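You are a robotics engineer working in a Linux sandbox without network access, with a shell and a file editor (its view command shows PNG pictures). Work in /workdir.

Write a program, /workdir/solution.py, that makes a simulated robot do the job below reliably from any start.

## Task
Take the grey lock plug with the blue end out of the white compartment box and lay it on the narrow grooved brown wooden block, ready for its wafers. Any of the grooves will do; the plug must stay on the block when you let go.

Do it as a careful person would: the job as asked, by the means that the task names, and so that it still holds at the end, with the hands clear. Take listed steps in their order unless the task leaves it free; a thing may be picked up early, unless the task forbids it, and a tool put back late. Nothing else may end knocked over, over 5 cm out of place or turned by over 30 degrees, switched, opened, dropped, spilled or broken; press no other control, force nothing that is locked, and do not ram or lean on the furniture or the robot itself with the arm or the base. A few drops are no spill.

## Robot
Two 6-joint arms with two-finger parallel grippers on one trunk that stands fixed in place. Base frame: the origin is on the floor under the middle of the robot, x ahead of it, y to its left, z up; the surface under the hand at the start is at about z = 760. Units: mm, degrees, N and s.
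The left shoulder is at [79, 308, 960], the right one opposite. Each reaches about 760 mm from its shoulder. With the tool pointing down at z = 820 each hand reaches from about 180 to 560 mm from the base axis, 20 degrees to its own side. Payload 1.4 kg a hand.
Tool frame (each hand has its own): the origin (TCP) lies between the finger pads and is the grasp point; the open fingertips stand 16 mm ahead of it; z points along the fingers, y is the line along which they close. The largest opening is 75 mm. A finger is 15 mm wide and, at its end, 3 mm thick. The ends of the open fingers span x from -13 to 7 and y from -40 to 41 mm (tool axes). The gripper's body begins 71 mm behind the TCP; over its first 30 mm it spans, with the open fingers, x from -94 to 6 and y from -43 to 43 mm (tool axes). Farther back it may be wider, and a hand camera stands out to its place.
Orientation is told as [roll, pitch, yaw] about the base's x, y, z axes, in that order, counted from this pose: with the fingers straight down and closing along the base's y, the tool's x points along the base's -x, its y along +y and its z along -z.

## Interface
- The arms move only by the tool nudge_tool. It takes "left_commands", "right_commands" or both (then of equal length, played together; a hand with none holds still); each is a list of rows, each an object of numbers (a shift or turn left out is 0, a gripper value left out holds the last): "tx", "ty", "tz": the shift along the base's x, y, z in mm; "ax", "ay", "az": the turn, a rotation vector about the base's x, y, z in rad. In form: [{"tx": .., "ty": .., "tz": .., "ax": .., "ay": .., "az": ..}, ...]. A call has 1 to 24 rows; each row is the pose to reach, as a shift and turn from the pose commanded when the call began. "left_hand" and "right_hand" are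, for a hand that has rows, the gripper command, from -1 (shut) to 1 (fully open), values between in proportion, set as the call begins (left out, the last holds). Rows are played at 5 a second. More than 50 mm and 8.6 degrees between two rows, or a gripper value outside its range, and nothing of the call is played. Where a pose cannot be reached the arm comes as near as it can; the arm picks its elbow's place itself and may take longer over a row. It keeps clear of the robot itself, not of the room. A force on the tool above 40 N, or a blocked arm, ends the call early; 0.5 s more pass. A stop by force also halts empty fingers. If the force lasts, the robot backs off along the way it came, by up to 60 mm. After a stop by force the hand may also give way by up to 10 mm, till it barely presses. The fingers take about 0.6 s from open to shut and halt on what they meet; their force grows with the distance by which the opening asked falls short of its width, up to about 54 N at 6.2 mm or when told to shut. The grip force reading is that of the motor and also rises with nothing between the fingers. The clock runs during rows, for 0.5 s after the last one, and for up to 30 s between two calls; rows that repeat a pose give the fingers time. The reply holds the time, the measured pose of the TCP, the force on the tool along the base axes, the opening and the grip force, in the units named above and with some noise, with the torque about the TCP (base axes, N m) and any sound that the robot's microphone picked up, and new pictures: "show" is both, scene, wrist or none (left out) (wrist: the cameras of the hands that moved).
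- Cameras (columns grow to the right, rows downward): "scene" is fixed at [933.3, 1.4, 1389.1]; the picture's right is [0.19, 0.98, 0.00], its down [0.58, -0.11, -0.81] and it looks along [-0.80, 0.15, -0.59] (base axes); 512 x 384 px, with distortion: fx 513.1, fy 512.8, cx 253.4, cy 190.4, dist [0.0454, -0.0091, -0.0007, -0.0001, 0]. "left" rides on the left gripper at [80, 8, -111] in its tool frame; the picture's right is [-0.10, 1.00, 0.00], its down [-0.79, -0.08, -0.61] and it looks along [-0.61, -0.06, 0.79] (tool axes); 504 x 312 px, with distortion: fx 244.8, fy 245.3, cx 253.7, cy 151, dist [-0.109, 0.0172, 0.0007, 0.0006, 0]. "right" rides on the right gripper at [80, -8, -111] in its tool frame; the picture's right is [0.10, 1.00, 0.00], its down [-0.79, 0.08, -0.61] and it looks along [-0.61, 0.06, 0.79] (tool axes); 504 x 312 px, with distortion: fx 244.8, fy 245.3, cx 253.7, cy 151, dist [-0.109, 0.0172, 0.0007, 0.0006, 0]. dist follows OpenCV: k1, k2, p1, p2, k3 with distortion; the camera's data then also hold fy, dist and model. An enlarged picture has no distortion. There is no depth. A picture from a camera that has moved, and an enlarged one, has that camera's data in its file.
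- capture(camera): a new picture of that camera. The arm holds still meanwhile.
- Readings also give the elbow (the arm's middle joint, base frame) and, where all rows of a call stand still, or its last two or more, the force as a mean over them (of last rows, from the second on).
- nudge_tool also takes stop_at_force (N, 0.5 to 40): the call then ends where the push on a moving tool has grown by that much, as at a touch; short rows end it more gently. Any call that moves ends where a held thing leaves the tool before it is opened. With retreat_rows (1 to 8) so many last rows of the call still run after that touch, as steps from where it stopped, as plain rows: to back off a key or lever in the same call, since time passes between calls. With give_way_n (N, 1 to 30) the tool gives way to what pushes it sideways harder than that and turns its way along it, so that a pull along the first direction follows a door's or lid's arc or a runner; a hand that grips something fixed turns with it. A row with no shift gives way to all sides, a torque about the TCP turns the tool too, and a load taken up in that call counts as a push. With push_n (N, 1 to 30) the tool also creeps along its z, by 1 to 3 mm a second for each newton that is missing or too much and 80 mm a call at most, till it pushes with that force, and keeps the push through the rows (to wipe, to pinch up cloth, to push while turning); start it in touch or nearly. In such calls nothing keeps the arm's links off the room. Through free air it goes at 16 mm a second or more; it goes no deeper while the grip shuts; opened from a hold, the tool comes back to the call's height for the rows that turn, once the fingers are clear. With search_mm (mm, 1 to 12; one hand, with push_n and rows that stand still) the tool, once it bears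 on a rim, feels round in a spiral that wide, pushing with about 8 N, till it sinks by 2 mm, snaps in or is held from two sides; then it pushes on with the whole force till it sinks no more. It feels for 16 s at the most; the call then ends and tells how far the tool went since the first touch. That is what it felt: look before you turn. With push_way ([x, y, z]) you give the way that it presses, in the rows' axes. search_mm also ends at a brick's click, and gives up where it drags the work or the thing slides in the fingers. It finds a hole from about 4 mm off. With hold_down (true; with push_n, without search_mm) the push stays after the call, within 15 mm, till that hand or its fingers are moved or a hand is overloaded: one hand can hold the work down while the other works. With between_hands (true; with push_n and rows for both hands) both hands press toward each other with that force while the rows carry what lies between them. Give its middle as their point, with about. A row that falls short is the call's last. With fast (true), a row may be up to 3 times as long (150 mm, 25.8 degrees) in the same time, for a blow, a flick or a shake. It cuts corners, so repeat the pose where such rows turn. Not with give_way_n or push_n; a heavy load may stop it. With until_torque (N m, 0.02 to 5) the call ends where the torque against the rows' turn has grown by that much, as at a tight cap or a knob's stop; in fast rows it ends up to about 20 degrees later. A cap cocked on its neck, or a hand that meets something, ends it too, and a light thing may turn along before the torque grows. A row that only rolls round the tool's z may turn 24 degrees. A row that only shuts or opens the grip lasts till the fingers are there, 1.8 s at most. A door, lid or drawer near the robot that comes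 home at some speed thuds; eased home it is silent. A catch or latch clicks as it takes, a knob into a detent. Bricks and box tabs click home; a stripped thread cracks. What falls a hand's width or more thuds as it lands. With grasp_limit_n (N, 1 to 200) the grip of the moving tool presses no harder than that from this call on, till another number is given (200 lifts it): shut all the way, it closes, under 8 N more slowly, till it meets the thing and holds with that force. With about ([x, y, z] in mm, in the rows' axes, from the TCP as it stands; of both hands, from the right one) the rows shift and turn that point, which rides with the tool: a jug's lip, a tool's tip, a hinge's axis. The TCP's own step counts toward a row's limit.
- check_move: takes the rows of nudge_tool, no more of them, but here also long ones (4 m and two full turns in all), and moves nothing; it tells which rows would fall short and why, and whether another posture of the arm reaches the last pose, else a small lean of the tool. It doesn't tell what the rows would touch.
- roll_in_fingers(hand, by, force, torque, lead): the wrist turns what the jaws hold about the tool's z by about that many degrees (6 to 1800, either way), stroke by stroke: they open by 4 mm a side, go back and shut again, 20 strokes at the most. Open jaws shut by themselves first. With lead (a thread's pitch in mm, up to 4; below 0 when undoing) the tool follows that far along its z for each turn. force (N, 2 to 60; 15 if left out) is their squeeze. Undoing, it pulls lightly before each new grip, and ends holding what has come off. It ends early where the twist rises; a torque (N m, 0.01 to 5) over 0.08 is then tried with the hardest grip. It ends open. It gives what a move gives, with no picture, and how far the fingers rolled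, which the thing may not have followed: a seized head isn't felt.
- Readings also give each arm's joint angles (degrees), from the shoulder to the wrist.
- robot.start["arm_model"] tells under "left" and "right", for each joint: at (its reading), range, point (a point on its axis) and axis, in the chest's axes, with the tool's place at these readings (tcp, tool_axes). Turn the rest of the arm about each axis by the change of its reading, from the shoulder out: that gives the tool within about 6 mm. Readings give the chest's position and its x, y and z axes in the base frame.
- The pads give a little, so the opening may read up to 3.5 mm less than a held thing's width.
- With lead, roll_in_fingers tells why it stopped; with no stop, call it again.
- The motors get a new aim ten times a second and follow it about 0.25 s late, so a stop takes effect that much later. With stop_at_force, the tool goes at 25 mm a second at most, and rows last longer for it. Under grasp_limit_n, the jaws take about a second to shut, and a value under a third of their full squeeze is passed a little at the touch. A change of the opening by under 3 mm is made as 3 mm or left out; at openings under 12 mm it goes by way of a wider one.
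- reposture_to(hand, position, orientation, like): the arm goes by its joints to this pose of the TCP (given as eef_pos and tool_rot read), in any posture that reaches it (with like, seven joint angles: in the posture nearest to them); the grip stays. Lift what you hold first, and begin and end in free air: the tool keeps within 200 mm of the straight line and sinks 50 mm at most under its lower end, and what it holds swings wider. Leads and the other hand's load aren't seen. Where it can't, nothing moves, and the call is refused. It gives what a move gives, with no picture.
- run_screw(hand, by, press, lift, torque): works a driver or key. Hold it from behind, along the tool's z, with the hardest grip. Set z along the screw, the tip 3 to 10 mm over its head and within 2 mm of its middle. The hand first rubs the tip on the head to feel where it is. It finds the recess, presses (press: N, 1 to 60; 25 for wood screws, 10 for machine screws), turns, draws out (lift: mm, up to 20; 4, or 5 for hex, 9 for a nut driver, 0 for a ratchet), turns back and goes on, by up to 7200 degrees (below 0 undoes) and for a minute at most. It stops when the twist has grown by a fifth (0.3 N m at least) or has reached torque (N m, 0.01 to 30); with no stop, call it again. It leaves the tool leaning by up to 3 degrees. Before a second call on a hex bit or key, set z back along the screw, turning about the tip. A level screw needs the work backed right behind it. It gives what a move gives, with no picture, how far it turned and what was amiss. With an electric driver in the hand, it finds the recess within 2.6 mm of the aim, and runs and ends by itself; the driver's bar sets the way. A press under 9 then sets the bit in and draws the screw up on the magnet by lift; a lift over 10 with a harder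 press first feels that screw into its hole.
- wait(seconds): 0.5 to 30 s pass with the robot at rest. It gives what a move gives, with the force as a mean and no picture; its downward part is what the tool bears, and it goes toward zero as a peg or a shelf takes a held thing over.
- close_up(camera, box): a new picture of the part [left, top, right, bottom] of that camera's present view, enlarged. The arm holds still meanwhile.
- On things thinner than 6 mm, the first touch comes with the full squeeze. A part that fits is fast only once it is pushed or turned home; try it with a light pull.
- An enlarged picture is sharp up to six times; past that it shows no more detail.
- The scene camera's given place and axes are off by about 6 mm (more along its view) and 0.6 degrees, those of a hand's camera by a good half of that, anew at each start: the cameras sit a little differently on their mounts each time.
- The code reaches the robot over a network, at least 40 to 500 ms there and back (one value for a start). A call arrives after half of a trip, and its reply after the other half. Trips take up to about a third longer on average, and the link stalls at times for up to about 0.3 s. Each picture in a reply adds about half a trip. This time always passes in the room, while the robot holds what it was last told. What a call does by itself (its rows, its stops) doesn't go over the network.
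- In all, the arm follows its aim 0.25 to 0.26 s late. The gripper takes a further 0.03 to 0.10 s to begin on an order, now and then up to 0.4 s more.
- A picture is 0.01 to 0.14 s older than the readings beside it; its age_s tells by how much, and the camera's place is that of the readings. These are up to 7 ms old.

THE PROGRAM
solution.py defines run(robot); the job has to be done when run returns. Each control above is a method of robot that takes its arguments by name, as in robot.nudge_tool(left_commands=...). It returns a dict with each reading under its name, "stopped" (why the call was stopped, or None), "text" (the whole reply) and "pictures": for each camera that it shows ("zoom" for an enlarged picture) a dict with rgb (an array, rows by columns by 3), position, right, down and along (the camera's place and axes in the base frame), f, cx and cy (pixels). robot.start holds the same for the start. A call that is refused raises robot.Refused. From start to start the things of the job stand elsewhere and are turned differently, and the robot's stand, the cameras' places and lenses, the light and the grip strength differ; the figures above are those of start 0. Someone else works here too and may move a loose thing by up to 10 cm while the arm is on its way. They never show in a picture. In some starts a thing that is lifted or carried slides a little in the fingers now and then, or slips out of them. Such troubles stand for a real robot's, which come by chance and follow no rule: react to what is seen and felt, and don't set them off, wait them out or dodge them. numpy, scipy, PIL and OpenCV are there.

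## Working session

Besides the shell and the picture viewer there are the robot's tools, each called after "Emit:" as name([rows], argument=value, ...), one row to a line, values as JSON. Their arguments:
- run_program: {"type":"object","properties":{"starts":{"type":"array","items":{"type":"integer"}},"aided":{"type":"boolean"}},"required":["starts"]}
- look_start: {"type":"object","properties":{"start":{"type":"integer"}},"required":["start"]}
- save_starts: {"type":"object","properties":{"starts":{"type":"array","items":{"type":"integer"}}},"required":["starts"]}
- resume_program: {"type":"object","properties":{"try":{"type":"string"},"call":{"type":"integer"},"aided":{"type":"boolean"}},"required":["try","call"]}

Start 0 reads:
clock: 0.0
left_eef_pos: [293.2, 416.0, 966.8]
left_tool_rot: [0.9, -0.1, 0.4]
left_force: [-0.8, -0.1, 0.2]
left_ft_torque: [0.01, 0.01, 0.0]
left_opening: 75.0
left_gripper_force: 0.0
left_joint angles: [-22.3, 5.8, 0.0, 101.5, 72.3, 90.8, -21.9]
left_elbow: [102.8, 318.3, 1223.0]
right_eef_pos: [338.7, -202.9, 963.9]
right_tool_rot: [0.5, -0.2, 0.0]
right_force: [-0.5, -0.7, 0.0]
right_ft_torque: [0.03, -0.02, 0.0]
right_opening: 75.0
right_gripper_force: 0.0
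right_joint angles: [16.5, 13.9, 0.0, 92.6, 73.2, 89.6, 16.5]
right_elbow: [139.9, -275.9, 1216.1]
chest position: [-0.1, 0.1, 960.0]
chest axes: [[1.0, 0.0, 0.0], [0.0, 1.0, 0.0], [0.0, 0.0, 1.0]]
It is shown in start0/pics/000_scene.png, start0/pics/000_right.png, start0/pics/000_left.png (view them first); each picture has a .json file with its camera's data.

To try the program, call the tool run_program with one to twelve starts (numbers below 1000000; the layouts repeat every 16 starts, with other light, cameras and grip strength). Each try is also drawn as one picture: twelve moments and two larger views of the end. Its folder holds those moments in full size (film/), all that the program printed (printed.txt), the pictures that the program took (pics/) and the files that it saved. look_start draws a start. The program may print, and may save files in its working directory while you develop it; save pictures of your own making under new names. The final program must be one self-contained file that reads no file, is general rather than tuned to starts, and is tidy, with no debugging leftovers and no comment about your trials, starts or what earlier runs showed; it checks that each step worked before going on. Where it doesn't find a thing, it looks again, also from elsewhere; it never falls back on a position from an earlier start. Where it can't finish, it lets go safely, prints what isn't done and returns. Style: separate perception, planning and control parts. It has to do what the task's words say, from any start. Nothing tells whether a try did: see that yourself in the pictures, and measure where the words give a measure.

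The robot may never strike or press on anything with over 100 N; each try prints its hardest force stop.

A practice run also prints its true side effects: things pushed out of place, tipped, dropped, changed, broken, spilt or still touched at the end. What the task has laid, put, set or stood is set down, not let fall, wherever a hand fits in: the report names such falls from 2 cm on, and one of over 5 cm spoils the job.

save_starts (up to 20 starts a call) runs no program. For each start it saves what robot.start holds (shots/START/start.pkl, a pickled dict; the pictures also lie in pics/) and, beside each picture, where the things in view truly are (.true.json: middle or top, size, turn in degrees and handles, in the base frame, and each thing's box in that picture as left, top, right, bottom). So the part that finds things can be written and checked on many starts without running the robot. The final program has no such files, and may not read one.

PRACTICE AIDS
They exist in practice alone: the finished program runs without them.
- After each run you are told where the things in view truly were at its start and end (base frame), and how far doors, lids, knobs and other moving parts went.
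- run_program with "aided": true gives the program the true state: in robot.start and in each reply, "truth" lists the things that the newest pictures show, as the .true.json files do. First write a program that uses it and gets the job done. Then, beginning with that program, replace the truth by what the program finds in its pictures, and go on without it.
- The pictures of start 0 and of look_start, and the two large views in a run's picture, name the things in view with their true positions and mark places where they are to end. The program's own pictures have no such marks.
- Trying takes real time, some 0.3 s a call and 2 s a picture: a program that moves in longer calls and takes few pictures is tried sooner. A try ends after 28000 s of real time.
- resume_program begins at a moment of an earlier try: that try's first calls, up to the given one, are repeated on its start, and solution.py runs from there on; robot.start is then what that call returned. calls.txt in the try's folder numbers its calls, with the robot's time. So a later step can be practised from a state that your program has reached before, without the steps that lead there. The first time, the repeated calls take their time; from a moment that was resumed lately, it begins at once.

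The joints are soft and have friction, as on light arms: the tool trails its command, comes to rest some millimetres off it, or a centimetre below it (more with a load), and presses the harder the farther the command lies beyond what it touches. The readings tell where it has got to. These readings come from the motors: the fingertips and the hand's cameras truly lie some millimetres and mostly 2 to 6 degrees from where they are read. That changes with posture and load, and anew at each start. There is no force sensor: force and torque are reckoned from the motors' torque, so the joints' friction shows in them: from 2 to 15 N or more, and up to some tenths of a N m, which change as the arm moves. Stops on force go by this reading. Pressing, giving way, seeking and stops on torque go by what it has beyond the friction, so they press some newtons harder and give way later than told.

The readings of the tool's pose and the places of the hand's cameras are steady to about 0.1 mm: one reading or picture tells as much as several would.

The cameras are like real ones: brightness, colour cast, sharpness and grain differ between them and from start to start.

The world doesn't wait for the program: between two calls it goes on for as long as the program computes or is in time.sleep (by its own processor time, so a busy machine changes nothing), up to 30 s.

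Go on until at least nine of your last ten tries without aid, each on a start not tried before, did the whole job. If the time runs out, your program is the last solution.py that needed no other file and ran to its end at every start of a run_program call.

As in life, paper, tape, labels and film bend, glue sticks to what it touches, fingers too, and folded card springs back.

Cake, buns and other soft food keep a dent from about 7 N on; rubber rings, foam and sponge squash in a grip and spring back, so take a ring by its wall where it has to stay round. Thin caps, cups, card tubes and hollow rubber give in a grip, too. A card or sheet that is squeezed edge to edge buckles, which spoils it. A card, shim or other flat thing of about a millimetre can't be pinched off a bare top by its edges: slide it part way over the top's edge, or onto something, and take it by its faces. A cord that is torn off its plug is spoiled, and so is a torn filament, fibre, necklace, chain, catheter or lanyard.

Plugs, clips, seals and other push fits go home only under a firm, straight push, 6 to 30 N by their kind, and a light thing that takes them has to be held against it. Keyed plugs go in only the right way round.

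```bash
cd /workdir; ls -laR . | head -50; cat start0/pics/*.json; nproc; python3 --version
```

```text
.:
total 16
drwxr-xr-x  4 agent agent 4096 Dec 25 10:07 .
drwxr-xr-x 22 root  root  4096 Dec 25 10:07 ..
drwxr-xr-x  2 agent agent 4096 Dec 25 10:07 pics
drwxr-xr-x  3 agent agent 4096 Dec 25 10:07 start0

./pics:
total 8
drwxr-xr-x 2 agent agent 4096 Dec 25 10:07 .
drwxr-xr-x 4 agent agent 4096 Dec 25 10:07 ..

./start0:
total 12
drwxr-xr-x 3 agent agent 4096 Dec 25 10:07 .
drwxr-xr-x 4 agent agent 4096 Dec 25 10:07 ..
drwxr-xr-x 2 agent agent 4096 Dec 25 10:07 pics

./start0/pics:
total 792
drwxr-xr-x 2 agent agent   4096 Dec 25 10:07 .
drwxr-xr-x 3 agent agent   4096 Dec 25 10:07 ..
-rw-r--r-- 1 agent agent    274 Jan  1  1970 000_left.json
-rw-r--r-- 1 agent agent 193043 Jan  1  1970 000_left.png
-rw-r--r-- 1 agent agent    273 Jan  1  1970 000_right.json
-rw-r--r-- 1 agent agent 265083 Jan  1  1970 000_right.png
-rw-r--r-- 1 agent agent    273 Jan  1  1970 000_scene.json
-rw-r--r-- 1 agent agent 326533 Jan  1  1970 000_scene.png
{"position": [212.4, 421.8, 1077.2], "right": [0.0907, 0.9958, 0.0162], "down": [0.7858, -0.0815, 0.6131], "along": [0.6118, -0.0429, -0.7898], "f": 244.8, "cx": 253.7, "cy": 151.0, "fy": 245.3, "dist": [-0.109, 0.0172, 0.0007, 0.0006, 0], "model": "radial", "age_s": 0.037}{"position": [258.2, -211.7, 1074.4], "right": [-0.0974, 0.9952, 0.0085], "down": [0.7844, 0.0715, 0.616], "along": [0.6125, 0.0666, -0.7877], "f": 244.8, "cx": 253.7, "cy": 151.0, "fy": 245.3, "dist": [-0.109, 0.0172, 0.0007, 0.0006, 0], "model": "radial", "age_s": 0.027}{"position": [933.3, 1.4, 1389.1], "right": [0.1866, 0.9824, 0.0], "down": [0.5755, -0.1093, -0.8105], "along": [-0.7962, 0.1513, -0.5858], "f": 513.1, "cx": 253.4, "cy": 190.4, "fy": 512.8, "dist": [0.0454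, -0.0091, -0.0007, -0.0001, 0], "model": "radial", "age_s": 0.069}2
Python 3.13.15
```

View /workdir/start0/pics/000_scene.png

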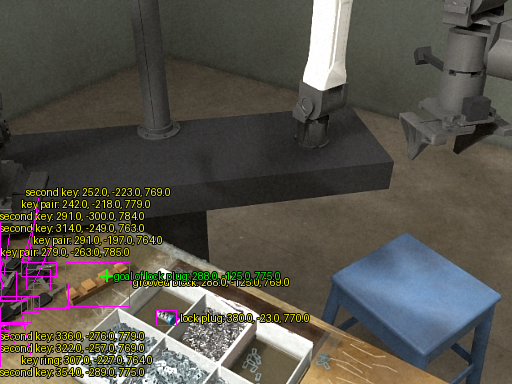

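View /workdir/start0/pics/000_right.png

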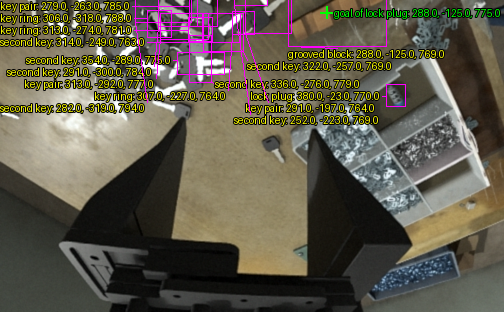

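View /workdir/start0/pics/000_left.png

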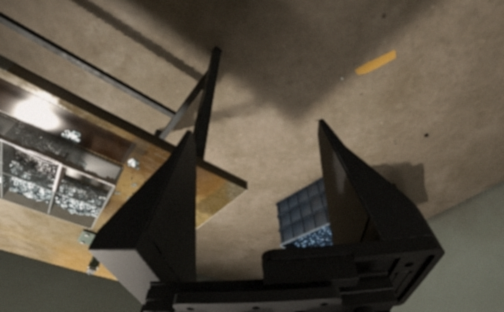

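Emit:
save_starts(starts=[0,1,2,3,4,5,6,7,8,9,10,11,12,13,14,15])

```text
shots/0: start.pkl, pics/000_scene.true.json, pics/000_right.true.json, pics/000_left.true.json
shots/1: start.pkl, pics/000_scene.true.json, pics/000_right.true.json, pics/000_left.true.json
shots/2: start.pkl, pics/000_scene.true.json, pics/000_right.true.json, pics/000_left.true.json
shots/3: start.pkl, pics/000_scene.true.json, pics/000_right.true.json, pics/000_left.true.json
shots/4: start.pkl, pics/000_scene.true.json, pics/000_right.true.json, pics/000_left.true.json
shots/5: start.pkl, pics/000_scene.true.json, pics/000_right.true.json, pics/000_left.true.json
shots/6: start.pkl, pics/000_scene.true.json, pics/000_right.true.json, pics/000_left.true.json
shots/7: start.pkl, pics/000_scene.true.json, pics/000_right.true.json, pics/000_left.true.json
shots/8: start.pkl, pics/000_scene.true.json, pics/000_right.true.json, pics/000_left.true.json
shots/9: start.pkl, pics/000_scene.true.json, pics/000_right.true.json, pics/000_left.true.json
shots/10: start.pkl, pics/000_scene.true.json, pics/000_right.true.json, pics/000_left.true.json
shots/11: start.pkl, pics/000_scene.true.json, pics/000_right.true.json, pics/000_left.true.json
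shots/12: start.pkl, pics/000_scene.true.json, pics/000_right.true.json, pics/000_left.true.json
shots/13: start.pkl, pics/000_scene.true.json, pics/000_right.true.json, pics/000_left.true.json
shots/14: start.pkl, pics/000_scene.true.json, pics/000_right.true.json, pics/000_left.true.json
shots/15: start.pkl, pics/000_scene.true.json, pics/000_right.true.json, pics/000_left.true.json
```

```bash
cd /workdir; ls shots/0 shots/0/pics; cat shots/0/pics/000_scene.true.json; python3 -c "
import pickle
d=pickle.load(open('shots/0/start.pkl','rb'))
for k,v in d.items():
    if k=='pictures':
        for c,p in v.items(): print(c,{a:(b if a!='rgb' else b.shape) for a,b in p.items()})
    else: print(k,v)
"
```

```text
shots/0:
pics
start.pkl

shots/0/pics:
000_left.json
000_left.png
000_left.true.json
000_right.json
000_right.png
000_right.true.json
000_scene.json
000_scene.png
000_scene.true.json
{"time_s": 0.0, "things": [{"name": "lock plug", "centre": [380.0, -23.0, 770.0], "size": [33.0, 14.0, 14.0], "yaw": -135.0, "tilt": 3, "foot_top_z": [762.0, 778.0], "box": [156, 310, 176, 325]}, {"name": "grooved block", "centre": [288.0, -125.0, 769.0], "size": [22.0, 100.0, 18.0], "yaw": 31.0, "tilt": 0, "foot_top_z": [760.0, 778.0], "box": [65, 262, 129, 306]}, {"name": "key ring", "centre": [313.0, -274.0, 781.0], "moves": "turns", "axis": [0.06, -0.14, 0.99], "pivot": [301.0, -273.0, 782.0], "now": 17.8, "shut_open": [-150.0, 150.0]}, {"name": "key pair", "centre": [279.0, -263.0, 785.0], "size": [56.0, 25.0, 6.0], "yaw": 156.0, "tilt": 9, "foot_top_z": [777.0, 792.0], "box": [-9, 271, 16, 301]}, {"name": "second key", "centre": [336.0, -276.0, 779.0], "moves": "turns", "axis": [0.06, -0.14, 0.99], "pivot": [325.0, -275.0, 780.0], "now": 1.8, "shut_open": [-150.0, 150.0], "box":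 [-9, 307, 0, 323]}, {"name": "second key", "centre": [322.0, -257.0, 769.0], "moves": "turns", "axis": [-0.01, -0.04, 1.0], "pivot": [329.0, -266.0, 769.0], "now": 24.1, "shut_open": [-150.0, 150.0], "box": [-2, 296, 31, 322]}, {"name": "key ring", "centre": [307.0, -227.0, 764.0], "moves": "turns", "axis": [-0.02, -0.01, 1.0], "pivot": [307.0, -215.0, 764.0], "now": -39.6, "shut_open": [-150.0, 150.0], "box": [21, 296, 39, 312]}, {"name": "key pair", "centre": [291.0, -197.0, 764.0], "size": [56.0, 25.0, 6.0], "yaw": 131.0, "tilt": 2, "foot_top_z": [760.0, 767.0], "box": [33, 283, 68, 308]}, {"name": "second key", "centre": [354.0, -289.0, 775.0], "moves": "turns", "axis": [-0.03, 0.04, 1.0], "pivot": [355.0, -300.0, 776.0], "now": 39.9, "shut_open": [-150.0, 150.0], "box": [-9, 323, 9, 330]}, {"name": "second key", "centre": [314.0, -249.0, 763.0], "moves": "turns", "axis": [-0.02, -0.01, 1.0], "pivot": [307.0, -240.0, 763.0], "now": 32.5, "shut_open": [-150.0, 150.0], "box": [-9, 300, 27, 324]}, {"name": "second key", "centre": [291.0, -300.0, 784.0], "moves": "turns", "axis": [-0.03, 0.2, 0.98], "pivot": [300.0, -307.0, 786.0], "now": 19.4, "shut_open": [-150.0, 150.0], "box": [-9, 280, 1, 289]}, {"name": "key ring", "centre": [306.0, -318.0, 788.0], "moves": "turns", "axis": [-0.03, 0.2, 0.98], "pivot": [312.0, -328.0, 790.0], "now": -6.8, "shut_open": [-150.0, 150.0]}, {"name": "key pair", "centre": [313.0, -292.0, 777.0], "size": [56.0, 25.0, 6.0], "yaw": 67.0, "tilt": 13, "foot_top_z": [768.0, 786.0]}, {"name": "second key", "centre": [282.0, -319.0, 794.0], "moves": "turns", "axis": [-0.14, 0.09, 0.99], "pivot": [277.0, -329.0, 794.0], "now": 47.5, "shut_open": [-150.0, 150.0]}, {"name": "key pair", "centre": [242.0, -218.0, 779.0], "size": [56.0, 25.0, 6.0], "yaw":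 83.0, "tilt": 10, "foot_top_z": [771.0, 787.0], "box": [21, 262, 56, 276]}, {"name": "second key", "centre": [252.0, -223.0, 769.0], "moves": "turns", "axis": [0.0, -0.04, 1.0], "pivot": [243.0, -229.0, 769.0], "now": 51.1, "shut_open": [-150.0, 150.0], "box": [26, 269, 50, 289]}]}stopped None
text clock: 0.0
left_eef_pos: [293.2, 416.0, 966.8]
left_tool_rot: [0.9, -0.1, 0.4]
left_force: [-0.8, -0.1, 0.2]
left_ft_torque: [0.01, 0.01, 0.0]
left_opening: 75.0
left_gripper_force: 0.0
left_joint angles: [-22.3, 5.8, 0.0, 101.5, 72.3, 90.8, -21.9]
left_elbow: [102.8, 318.3, 1223.0]
right_eef_pos: [338.7, -202.9, 963.9]
right_tool_rot: [0.5, -0.2, 0.0]
right_force: [-0.5, -0.7, 0.0]
right_ft_torque: [0.03, -0.02, 0.0]
right_opening: 75.0
right_gripper_force: 0.0
right_joint angles: [16.5, 13.9, 0.0, 92.6, 73.2, 89.6, 16.5]
right_elbow: [139.9, -275.9, 1216.1]
chest position: [-0.1, 0.1, 960.0]
chest axes: [[1.0, 0.0, 0.0], [0.0, 1.0, 0.0], [0.0, 0.0, 1.0]]
clock 0.0
left_eef_pos [293.2, 416.0, 966.8]
left_tool_rot [0.9, -0.1, 0.4]
left_force [-0.8, -0.1, 0.2]
left_ft_torque [0.01, 0.01, 0.0]
left_opening 75.0
left_gripper_force 0.0
left_joint angles [-22.3, 5.8, 0.0, 101.5, 72.3, 90.8, -21.9]
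left_elbow [102.8, 318.3, 1223.0]
right_eef_pos [338.7, -202.9, 963.9]
right_tool_rot [0.5, -0.2, 0.0]
right_force [-0.5, -0.7, 0.0]
right_ft_torque [0.03, -0.02, 0.0]
right_opening 75.0
right_gripper_force 0.0
right_joint angles [16.5, 13.9, 0.0, 92.6, 73.2, 89.6, 16.5]
right_elbow [139.9, -275.9, 1216.1]
chest position [-0.1, 0.1, 960.0]
chest axes [[1.0, 0.0, 0.0], [0.0, 1.0, 0.0], [0.0, 0.0, 1.0]]
scene {'position': array([ 933.3,    1.4, 1389.1]), 'right': array([0.1866, 0.9824, 0.    ]), 'down': array([ 0.5755, -0.1093, -0.8105]), 'along': array([-0.7962,  0.1513, -0.5858]), 'f': 513.1, 'cx': 253.4, 'cy': 190.4, 'fy': 512.8, 'dist': array([ 0.0454, -0.0091, -0.0007, -0.0001,  0.    ]), 'model': 'radial', 'age_s': 0.069, 'rgb': (384, 512, 3)}
right {'position': array([ 258.2, -211.7, 1074.4]), 'right': array([-0.0974,  0.9952,  0.0085]), 'down': array([0.7844, 0.0715, 0.616 ]), 'along': array([ 0.6125,  0.0666, -0.7877]), 'f': 244.8, 'cx': 253.7, 'cy': 151.0, 'fy': 245.3, 'dist': array([-0.109 ,  0.0172,  0.0007,  0.0006,  0.    ]), 'model': 'radial', 'age_s': 0.027, 'rgb': (312, 504, 3)}
left {'position': array([ 212.4,  421.8, 1077.2]), 'right': array([0.0907, 0.9958, 0.0162]), 'down': array([ 0.7858, -0.0815,  0.6131]), 'along': array([ 0.6118, -0.0429, -0.7898]), 'f': 244.8, 'cx': 253.7, 'cy': 151.0, 'fy': 245.3, 'dist': array([-0.109 ,  0.0172,  0.0007,  0.0006,  0.    ]), 'model': 'radial', 'age_s': 0.037, 'rgb': (312, 504, 3)}
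arm_model {'left': {'at': [-22.33, 5.82, 0.0, 101.45, 72.26, 90.77, -21.92], 'range': [[-148.0, 173.0], [-88.0, 118.0], [0.0, 0.0], [2.0, 175.0], [-88.0, 88.0], [2.0, 178.0], [-118.0, 118.0]], 'point': [[60.0, 300.0, -40.9], [78.5, 307.6, 0.0], [78.5, 307.6, 0.0], [103.3, 317.7, 262.6], [336.1, 413.4, 247.2], [373.2, 428.7, 173.5], [336.8, 414.2, 137.9]], 'axis': [[0.0, 0.0, -1.0], [-0.38, 0.925, 0.0], [0.0, 0.0, 0.0], [-0.38, 0.925, 0.0], [-0.38, 0.925, 0.0], [0.925, 0.38, 0.0081], [-0.0024, -0.0155, 0.9999]], 'slides': [False, False, False, False, False, False, False], 'tcp': [293.1, 415.9, 6.8], 'tool_axes': [[-1.0, -0.0072, -0.0026], [-0.0072, 0.9999, 0.0155], [0.0024, 0.0155, -0.9999]]}, 'right': {'at': [16.53, 13.9, 0.0, 92.58, 73.19, 89.57, 16.53], 'range': [[-148.0, 173.0], [-88.0, 118.0], [0.0, 0.0], [2.0, 175.0], [-88.0, 88.0], [2.0, 178.0], [-118.0, 118.0]], 'point': [[60.0, -300.0, -40.9], [79.2, -294.3, 0.0], [79.2, -294.3, 0.0], [140.0, -276.2, 256.3], [381.5, -204.5, 244.3], [419.8, -193.2, 170.5], [382.0, -204.1, 135.0]], 'axis': [[0.0, 0.0, 1.0], [-0.2846, 0.9586, 0.0], [0.0, 0.0, 0.0], [-0.2846, 0.9586, 0.0], [-0.2846, 0.9586, 0.0], [-0.9586, -0.2846, -0.0058], [0.0034, 0.0089, -1.0]], 'slides': [False, False, False, False, False, False, False], 'tcp': [338.5, -202.9, 3.9], 'tool_axes': [[-1.0, 0.0, -0.0034], [-0.0001, 1.0, 0.0089], [0.0034, 0.0089, -1.0]]}}
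```

```bash
cd /workdir; python3 -c "
from PIL import Image
for name,rng in (('a',range(0,8)),('b',range(8,16))):
    W=Image.new('RGB',(512*4,384*2))
    for j,i in enumerate(rng):
        W.paste(Image.open(f'shots/{i}/pics/000_scene.png'),((j%4)*512,(j//4)*384))
    W.save(f'/tmp/m_{name}.png')
"
```

```text
(no output)
```

View /tmp/m_a.png

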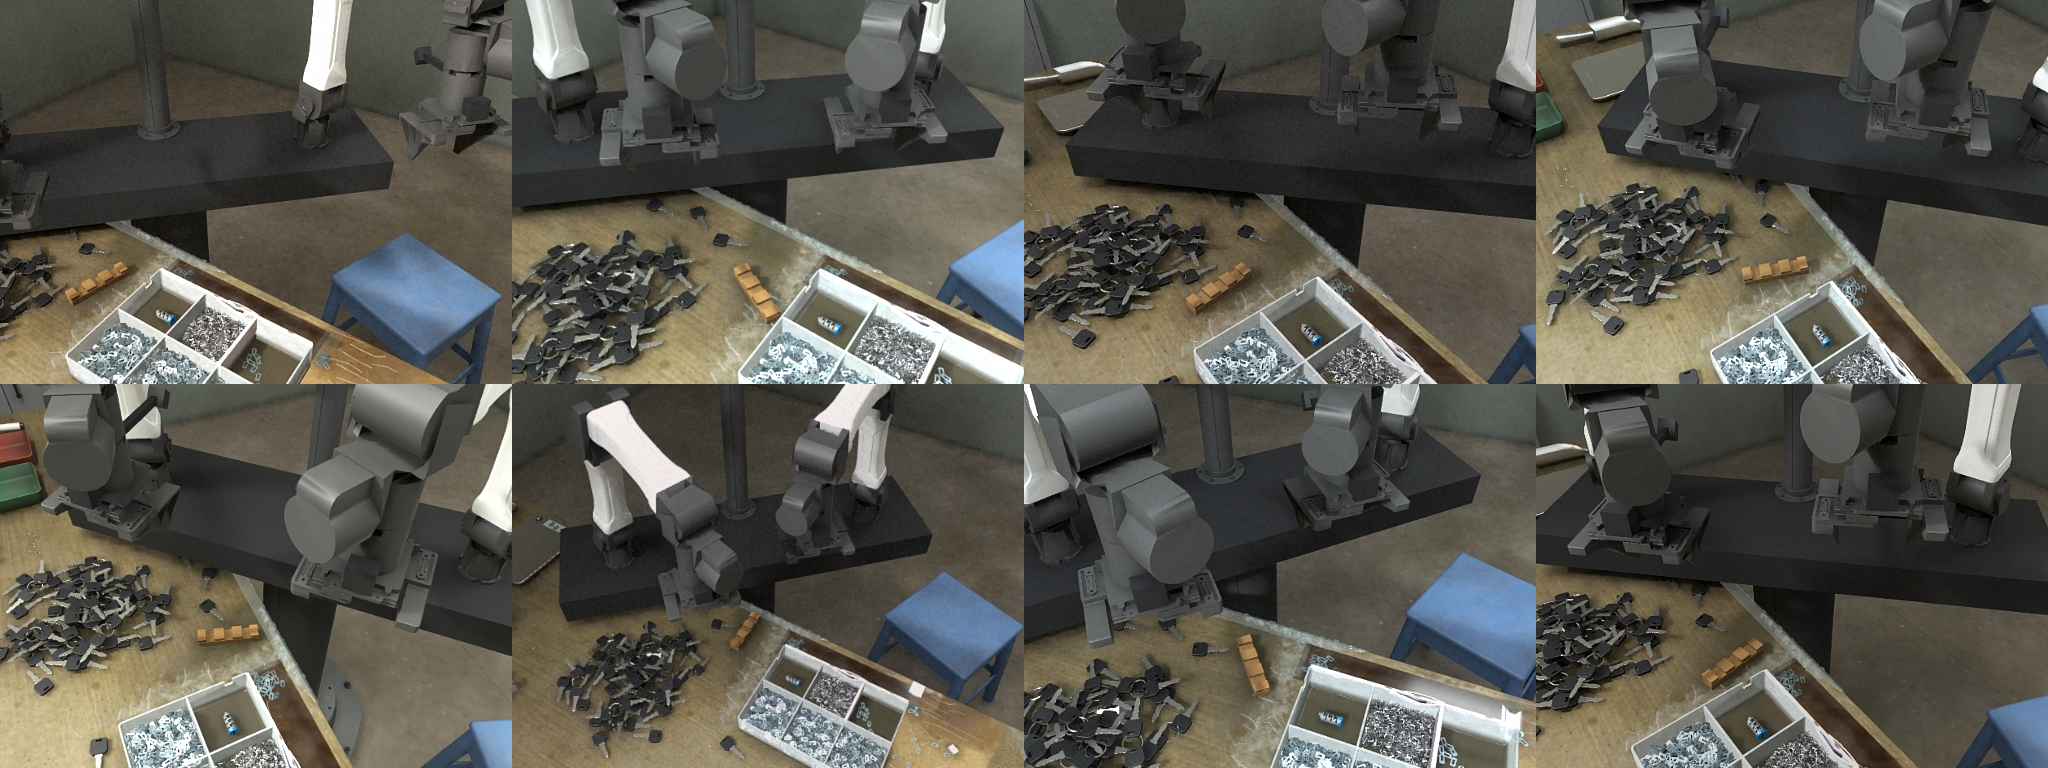

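View /tmp/m_b.png

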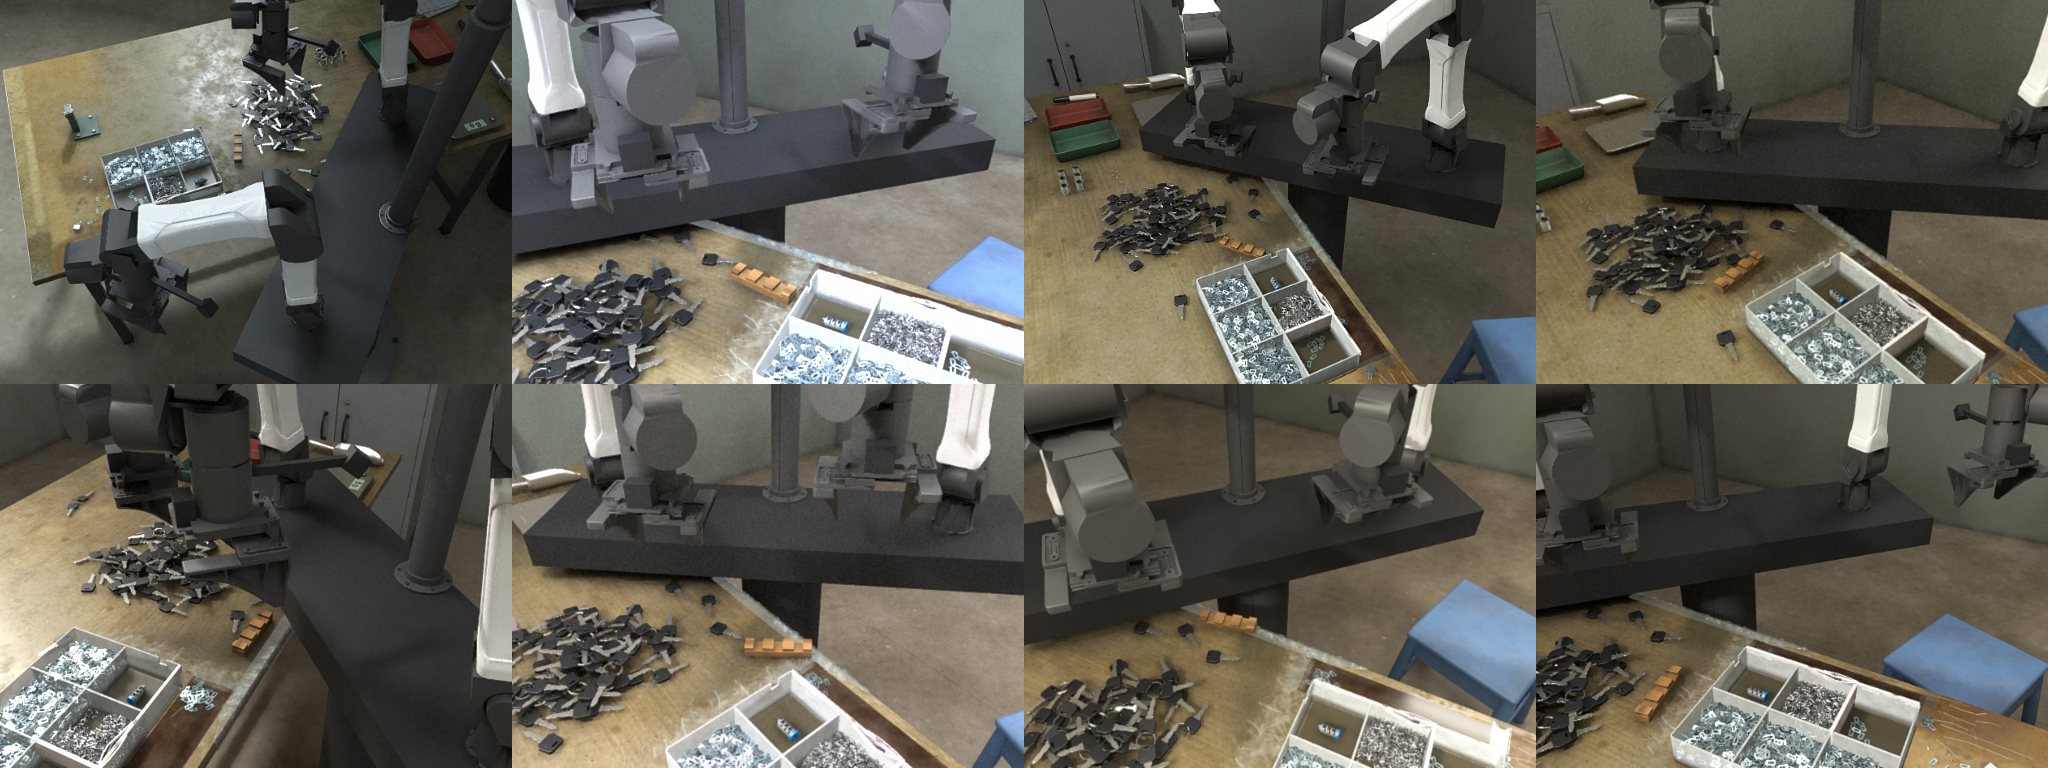

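```bash
cd /workdir; python3 -c "
import json,pickle
names=set()
for i in range(16):
    d=pickle.load(open(f'shots/{i}/start.pkl','rb'))
    T={}
    for c in ('scene','left','right'):
        for t in json.load(open(f'shots/{i}/pics/000_{c}.true.json'))['things']:
            names.add(t['name'])
            if t['name'] in('lock plug','grooved block'): T[t['name']]=t
    print(i, [(t['centre'],t['yaw'],t['tilt'],t['size'],t['foot_top_z']) for n,t in sorted(T.items())], d['left_eef_pos'],d['right_eef_pos'],d['pictures']['scene']['position'],d['pictures']['scene']['f'],d['pictures']['right']['f'])
print(names)
"
python3 -c "
from PIL import Image
for c in ('left','right'):
    W=Image.new('RGB',(504*4,312*4))
    for j in range(16):
        W.paste(Image.open(f'shots/{j}/pics/000_{c}.png'),((j%4)*504,(j//4)*312))
    W.save(f'/tmp/m_{c}.png')
"
```

```text
0 [([288.0, -125.0, 769.0], 31.0, 0, [22.0, 100.0, 18.0], [760.0, 778.0]), ([380.0, -23.0, 770.0], -135.0, 3, [33.0, 14.0, 14.0], [762.0, 778.0])] [293.2, 416.0, 966.8] [338.7, -202.9, 963.9] [ 933.3    1.4 1389.1] 513.1 244.8
1 [([380.0, -40.0, 769.0], 110.0, 0, [22.0, 100.0, 18.0], [760.0, 778.0]), ([450.0, 48.0, 770.0], -135.0, 3, [33.0, 14.0, 14.0], [762.0, 778.0])] [309.2, 124.5, 963.9] [299.5, -146.2, 963.1] [ 833.6 -106.2 1340.4] 513.1 244.8
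2 [([356.0, -123.0, 769.0], 52.0, 0, [22.0, 100.0, 18.0], [760.0, 778.0]), ([415.0, 12.0, 770.0], -135.0, 3, [33.0, 14.0, 14.0], [762.0, 778.0])] [261.5, 82.8, 998.9] [287.1, -169.3, 1019.9] [ 825.5   46.7 1316.7] 513.1 244.8
3 [([326.0, -76.0, 769.0], 26.0, 0, [22.0, 100.0, 18.0], [760.0, 778.0]), ([415.0, 12.0, 770.0], -135.0, 3, [33.0, 14.0, 14.0], [762.0, 778.0])] [252.1, 96.6, 1012.0] [295.9, -154.2, 991.8] [ 744.8   45.2 1405.5] 499.1 244.8
4 [([275.0, -52.0, 769.0], 29.0, 0, [22.0, 100.0, 18.0], [760.0, 778.0]), ([415.0, 12.0, 770.0], -135.0, 3, [33.0, 14.0, 14.0], [762.0, 778.0])] [302.1, 144.0, 1007.2] [291.6, -162.0, 1010.4] [ 694.8  156.9 1424.5] 476.8 244.8
5 [([267.0, -54.0, 769.0], 47.0, 0, [22.0, 100.0, 18.0], [760.0, 778.0]), ([415.0, 12.0, 770.0], -135.0, 3, [33.0, 14.0, 14.0], [762.0, 778.0])] [259.2, 83.2, 993.2] [299.8, -147.1, 963.9] [ 930.4 -181.3 1692.8] 513.1 244.8
6 [([326.0, -87.0, 769.0], -95.0, 0, [22.0, 100.0, 18.0], [760.0, 778.0]), ([450.0, -23.0, 770.0], -135.0, 3, [33.0, 14.0, 14.0], [762.0, 778.0])] [267.9, 60.3, 963.9] [335.2, -205.9, 963.5] [ 756.  -224.1 1397.3] 513.1 244.8
7 [([313.0, -42.0, 769.0], -125.0, 0, [22.0, 100.0, 18.0], [760.0, 778.0]), ([415.0, 12.0, 770.0], -135.0, 3, [33.0, 14.0, 14.0], [762.0, 778.0])] [302.7, 140.0, 1011.4] [310.8, -118.5, 964.1] [ 790.4  121.  1330.8] 506.1 244.8
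8 [([412.0, -97.0, 769.0], -154.0, 0, [22.0, 100.0, 18.0], [760.0, 778.0]), ([450.0, 48.0, 770.0], -135.0, 3, [33.0, 14.0, 14.0], [762.0, 778.0])] [270.2, 450.1, 992.2] [295.6, -152.1, 1014.9] [-8.0000e-01  6.8550e+02  1.8766e+03] 513.1 244.8
9 [([310.0, -53.0, 769.0], -52.0, 0, [22.0, 100.0, 18.0], [760.0, 778.0]), ([415.0, 12.0, 770.0], -135.0, 3, [33.0, 14.0, 14.0], [762.0, 778.0])] [305.6, 127.3, 965.0] [340.3, -197.8, 963.7] [ 843.3 -216.2 1267. ] 513.1 244.8
10 [([383.0, -53.0, 769.0], 177.0, 0, [22.0, 100.0, 18.0], [760.0, 778.0]), ([450.0, 48.0, 770.0], -135.0, 3, [33.0, 14.0, 14.0], [762.0, 778.0])] [303.9, 141.5, 964.3] [315.4, -109.4, 963.7] [1079.9  302.7 1532.9] 513.1 244.8
11 [([338.0, -190.0, 769.0], 59.0, 0, [22.0, 100.0, 18.0], [760.0, 778.0]), ([380.0, -23.0, 770.0], -135.0, 3, [33.0, 14.0, 14.0], [762.0, 778.0])] [298.1, 399.3, 962.2] [325.7, -221.1, 1002.2] [ 973.7  -10.6 1355.8] 513.1 244.8
12 [([217.0, -59.0, 769.0], -47.0, 0, [22.0, 100.0, 18.0], [760.0, 778.0]), ([415.0, 12.0, 770.0], -135.0, 3, [33.0, 14.0, 14.0], [762.0, 778.0])] [254.0, 102.7, 1012.2] [300.6, -145.6, 963.8] [ 420.8  533.3 1334.1] 513.1 244.8
13 [([305.0, 23.0, 770.0], -177.0, 2, [22.0, 100.0, 18.0], [760.0, 781.0]), ([450.0, 48.0, 770.0], -135.0, 3, [33.0, 14.0, 14.0], [762.0, 778.0])] [304.2, 133.5, 1009.1] [311.0, -118.7, 964.3] [ 863.7   74.9 1289.4] 500.3 244.8
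14 [([202.0, -106.0, 771.0], -32.0, 7, [22.0, 100.0, 18.0], [760.0, 782.0]), ([450.0, -23.0, 770.0], -135.0, 3, [33.0, 14.0, 14.0], [762.0, 778.0])] [257.4, 83.9, 1004.6] [305.3, -249.0, 1024.6] [ 755.4 -215.  1420.1] 474.9 244.8
15 [([402.0, -159.0, 769.0], -125.0, 0, [22.0, 100.0, 18.0], [760.0, 778.0]), ([450.0, -23.0, 770.0], -135.0, 3, [33.0, 14.0, 14.0], [762.0, 778.0])] [291.9, 417.7, 961.3] [332.3, -211.4, 963.8] [ 989.  -144.8 1321.8] 513.1 244.8
{'high-window wafer', 'grooved block', 'key ring', 'key', 'lock plug', 'key pair', 'second key'}
```

View /tmp/m_right.png

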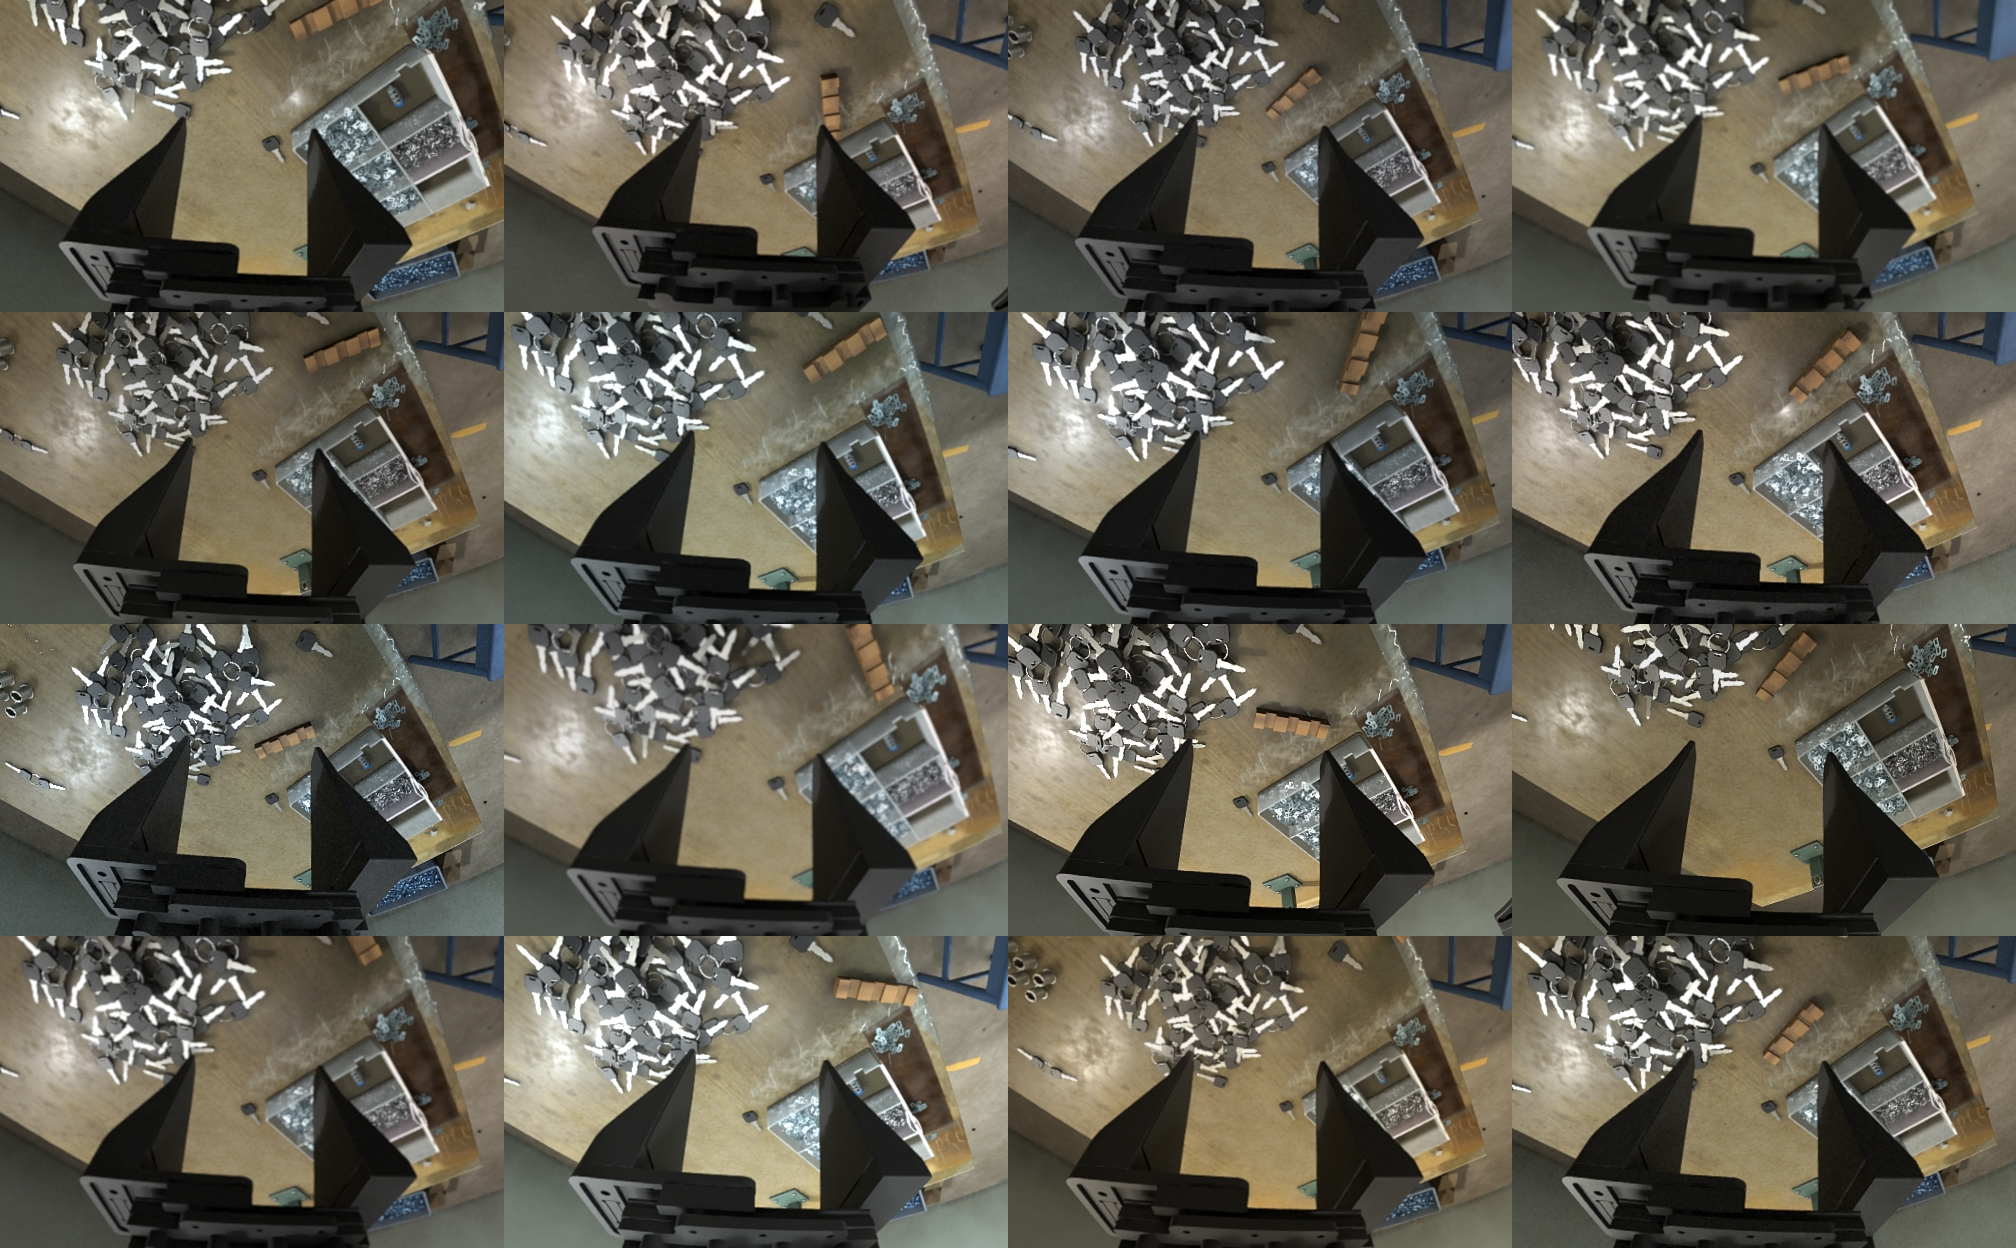

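```bash
cd /workdir; cat > solution.py <<'EOF'
import numpy as np, pickle
from scipy.spatial.transform import Rotation as Rot

class Arm:
    def __init__(s, robot, side):
        s.r=robot; s.side=side
        s.last=robot.start
        s.p=np.array(robot.start[side+'_eef_pos'],float)
        s.R=Rot.from_euler('xyz',robot.start[side+'_tool_rot'],degrees=True)
    def go(s,p,R=None,hand=None,hold=2,**kw):
        R=s.R if R is None else R
        d=np.array(p,float)-s.p; rv=(R*s.R.inv()).as_rotvec()
        n=int(max(1,np.ceil(np.linalg.norm(d)/30),np.ceil(np.linalg.norm(rv)/0.12)))
        rows=[dict(zip(('tx','ty','tz','ax','ay','az'),map(float,np.r_[d,rv]*min(1,(i+1)/n)))) for i in range(n+hold)]
        a={s.side+'_commands':rows}
        if hand is not None: a[s.side+'_hand']=hand
        s.last=s.r.nudge_tool(**a,**kw)
        s.p=np.array(p,float); s.R=R
        print('cmd',s.p,R.as_euler('xyz',degrees=True)); print(s.last['text'])
        return s.last

def run(robot):
    T={t['name']:t for t in robot.start['truth']}
    print(T['lock plug'],T['grooved block'])
    P=np.array(T['lock plug']['centre']); B=np.array(T['grooved block']['centre'])
    log=[]
    def shot(name):
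        r=robot.capture(camera='right'); log.append((name,r))
        for t in r['truth']:
            if t['name'] in('lock plug','grooved block'):
                print(t)
                if 'box' not in t: continue
                b=t['box']; c=((b[0]+b[2])/2,(b[1]+b[3])/2); h=max(b[2]-b[0],b[3]-b[1],60)*0.7
                try:
                    z=robot.close_up(camera='right',box=[max(0,c[0]-h),max(0,c[1]-h),min(504,c[0]+h),min(312,c[1]+h)])
                    log.append((name+t['name'],z)); print(z['text'])
                except robot.Refused as e: print(e)
    a=Arm(robot,'right')
    a.go([P[0],P[1],880],Rot.from_euler('z',45,degrees=True),hand=-0.2); shot('a')
    a.go([P[0],P[1],830]); shot('b')
    a.go([P[0],P[1],880],Rot.from_euler('z',-30,degrees=True)); shot('c')
    yaw=T['grooved block']['yaw']
    a.go([B[0],B[1],860],Rot.from_euler('z',yaw,degrees=True)); shot('d')
    a.go([B[0],B[1],820]); shot('e')
    for t in robot.capture(camera='scene')['truth']:
        if t['name'] in('lock plug','grooved block'):
            b=t['box']; c=((b[0]+b[2])/2,(b[1]+b[3])/2)
            log.append(('s',robot.close_up(camera='scene',box=[max(0,c[0]-60),max(0,c[1]-60),c[0]+60,min(384,c[1]+60)])))
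    pickle.dump(log,open('log.pkl','wb'))
EOF
```

```text
(no output)
```

Emit:
run_program(starts=[0], aided=true)

```text
start 0: the program crashed; ended at 15 s after 11 calls; force stops 0; side effects: none; picture: runs/002_start0/film.png
truly, at the start (base frame, mm): lock plug middle [380.0, -23.0, 770.0], turned -135.0 degrees; grooved block middle [288.0, -125.0, 769.0], turned 31.0 degrees; key ring middle [313.0, -274.0, 781.0], turned to 17.8 degrees (shut -150.0, open 150.0); key pair middle [279.0, -263.0, 785.0], turned 156.0 degrees; second key middle [336.0, -276.0, 779.0], turned to 1.8 degrees (shut -150.0, open 150.0); second key middle [322.0, -257.0, 769.0], turned to 24.1 degrees (shut -150.0, open 150.0); key ring middle [307.0, -227.0, 764.0], turned to -39.6 degrees (shut -150.0, open 150.0); key pair middle [291.0, -197.0, 764.0], turned 131.0 degrees; second key middle [354.0, -289.0, 775.0], turned to 39.9 degrees (shut -150.0, open 150.0); second key middle [314.0, -249.0, 763.0], turned to 32.5 degrees (shut -150.0, open 150.0); second key middle [291.0, -300.0, 784.0], turned to 19.4 degrees (shut -150.0, open 150.0); key ring middle [306.0, -318.0, 788.0], turned to -6.8 degrees (shut -150.0, open 150.0); key pair middle [313.0, -292.0, 777.0], turned 67.0 degrees; second key middle [282.0, -319.0, 794.0], turned to 47.5 degrees (shut -150.0, open 150.0); key pair middle [242.0, -218.0, 779.0], turned 83.0 degrees; second key middle [252.0, -223.0, 769.0], turned to 51.1 degrees (shut -150.0, open 150.0)
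truly, at the end (base frame, mm): lock plug middle [380.0, -23.0, 770.0], turned -135.0 degrees; grooved block middle [288.0, -125.0, 769.0], turned 31.0 degrees; key pair middle [291.0, -197.0, 764.0], turned 131.0 degrees; key ring middle [307.0, -227.0, 764.0], turned to -39.6 degrees (shut -150.0, open 150.0); second key middle [252.0, -223.0, 769.0], turned to 51.1 degrees (shut -150.0, open 150.0); key middle [262.0, -228.0, 763.0], turned -38.0 degrees; key middle [198.0, -133.0, 763.0], turned 65.0 degrees; key pair middle [242.0, -218.0, 779.0], turned 83.0 degrees; high-window wafer middle [290.0, -18.0, 763.0], turned 36.0 degrees; second key middle [314.0, -249.0, 763.0], turned to 32.5 degrees (shut -150.0, open 150.0); high-window wafer middle [292.0, -15.0, 762.0], turned 71.0 degrees; high-window wafer middle [311.0, -15.0, 762.0], turned 60.0 degrees; high-window wafer middle [300.0, -13.0, 762.0], turned 83.0 degrees; key pair middle [196.0, -227.0, 769.0], turned -168.0 degrees; high-window wafer middle [300.0, -7.0, 765.0], turned 43.0 degrees; second key middle [322.0, -257.0, 769.0], turned to 24.1 degrees (shut -150.0, open 150.0)
truly, parts that move: key ring turns from -150 (shut) to 150 (open) degrees: 17.8 at the start, 17.8 to 17.8 on the way, 17.8 at the end; second key turns from -150 (shut) to 150 (open) degrees: 1.8 at the start, 1.8 to 1.8 on the way, 1.8 at the end; second key turns from -150 (shut) to 150 (open) degrees: 24.1 at the start, 24.1 to 24.1 on the way, 24.1 at the end; key ring turns from -150 (shut) to 150 (open) degrees: -39.6 at the start, -39.6 to -39.6 on the way, -39.6 at the end; second key turns from -150 (shut) to 150 (open) degrees: 39.9 at the start, 39.9 to 39.9 on the way, 39.9 at the end; second key turns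 from -150 (shut) to 150 (open) degrees: 32.5 at the start, 32.5 to 32.5 on the way, 32.5 at the end; second key turns from -150 (shut) to 150 (open) degrees: 19.4 at the start, 19.4 to 19.4 on the way, 19.4 at the end; key ring turns from -150 (shut) to 150 (open) degrees: -6.8 at the start, -6.8 to -6.8 on the way, -6.8 at the end
4]
left_force: [0.4, 0.5, 0.6]
left_mean force: [0.19, -0.13, 0.17]
left_ft_torque: [0.0, 0.01, 0.0]
left_opening: 75.0
left_gripper_force: 0.1
left_joint angles: [-22.3, 5.8, 0.0, 101.5, 72.3, 90.8, -21.9]
left_elbow: [102.8, 318.3, 1223.0]
right_eef_pos: [287.8, -126.0, 857.5]
right_tool_rot: [0.0, 0.3, 30.6]
right_force: [3.4, 1.8, -0.9]
right_mean force: [4.25, 2.33, -0.65]
right_ft_torque: [0.01, 0.05, 0.0]
right_opening: 30.2
right_gripper_force: 0.0
right_joint angles: [36.4, 19.0, 0.0, 111.2, 50.2, 90.0, 5.9]
right_elbow: [144.9, -237.1, 1210.2]
right joints allow a turn about the tool's z of: [110.0, -130.0]
chest position: [-0.1, 0.1, 960.0]
chest axes: [[1.0, 0.0, 0.0], [0.0, 1.0, 0.0], [0.0, 0.0, 1.0]]
{'name': 'lock plug', 'centre': [380.0, -23.0, 770.0], 'size': [33.0, 14.0, 14.0], 'yaw': -135.0, 'tilt': 3, 'foot_top_z': [762.0, 778.0]}
{'name': 'grooved block', 'centre': [288.0, -125.0, 769.0], 'size': [22.0, 100.0, 18.0], 'yaw': 31.0, 'tilt': 0, 'foot_top_z': [760.0, 778.0]}
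cmd [ 288. -125.  820.] [ 0.  0. 31.]
clock: 13.6
left_eef_pos: [293.2, 416.0, 966.8]
left_tool_rot: [0.9, -0.1, 0.4]
left_force: [0.7, 0.4, -0.1]
left_mean force: [0.23, -0.34, 0.09]
left_ft_torque: [0.0, -0.01, 0.0]
left_opening: 75.0
left_gripper_force: 0.1
left_joint angles: [-22.3, 5.8, 0.0, 101.5, 72.3, 90.8, -21.9]
left_elbow: [102.8, 318.3, 1223.0]
right_eef_pos: [290.3, -124.4, 824.0]
right_tool_rot: [0.1, -0.4, 30.8]
right_force: [0.6, 0.3, 1.6]
right_mean force: [0.01, 0.05, 1.88]
right_ft_torque: [-0.02, 0.01, -0.05]
right_opening: 30.2
right_gripper_force: 0.1
right_joint angles: [36.4, 22.5, 0.0, 114.8, 42.3, 90.0, 5.7]
right_elbow: [157.1, -228.0, 1204.0]
right joints allow a turn about the tool's z of: [110.0, -130.0]
chest position: [-0.1, 0.1, 960.0]
chest axes: [[1.0, 0.0, 0.0], [0.0, 1.0, 0.0], [0.0, 0.0, 1.0]]
{'name': 'lock plug', 'centre': [380.0, -23.0, 770.0], 'size': [33.0, 14.0, 14.0], 'yaw': -135.0, 'tilt': 3, 'foot_top_z': [762.0, 778.0]}
{'name': 'grooved block', 'centre': [288.0, -125.0, 769.0], 'size': [22.0, 100.0, 18.0], 'yaw': 31.0, 'tilt': 0, 'foot_top_z': [760.0, 778.0]}
Traceback (most recent call last):
  File "solution.py", line 47, in run
    b=t['box']; c=((b[0]+b[2])/2,(b[1]+b[3])/2)
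      ~^^^^^^^
KeyError: 'box'
```

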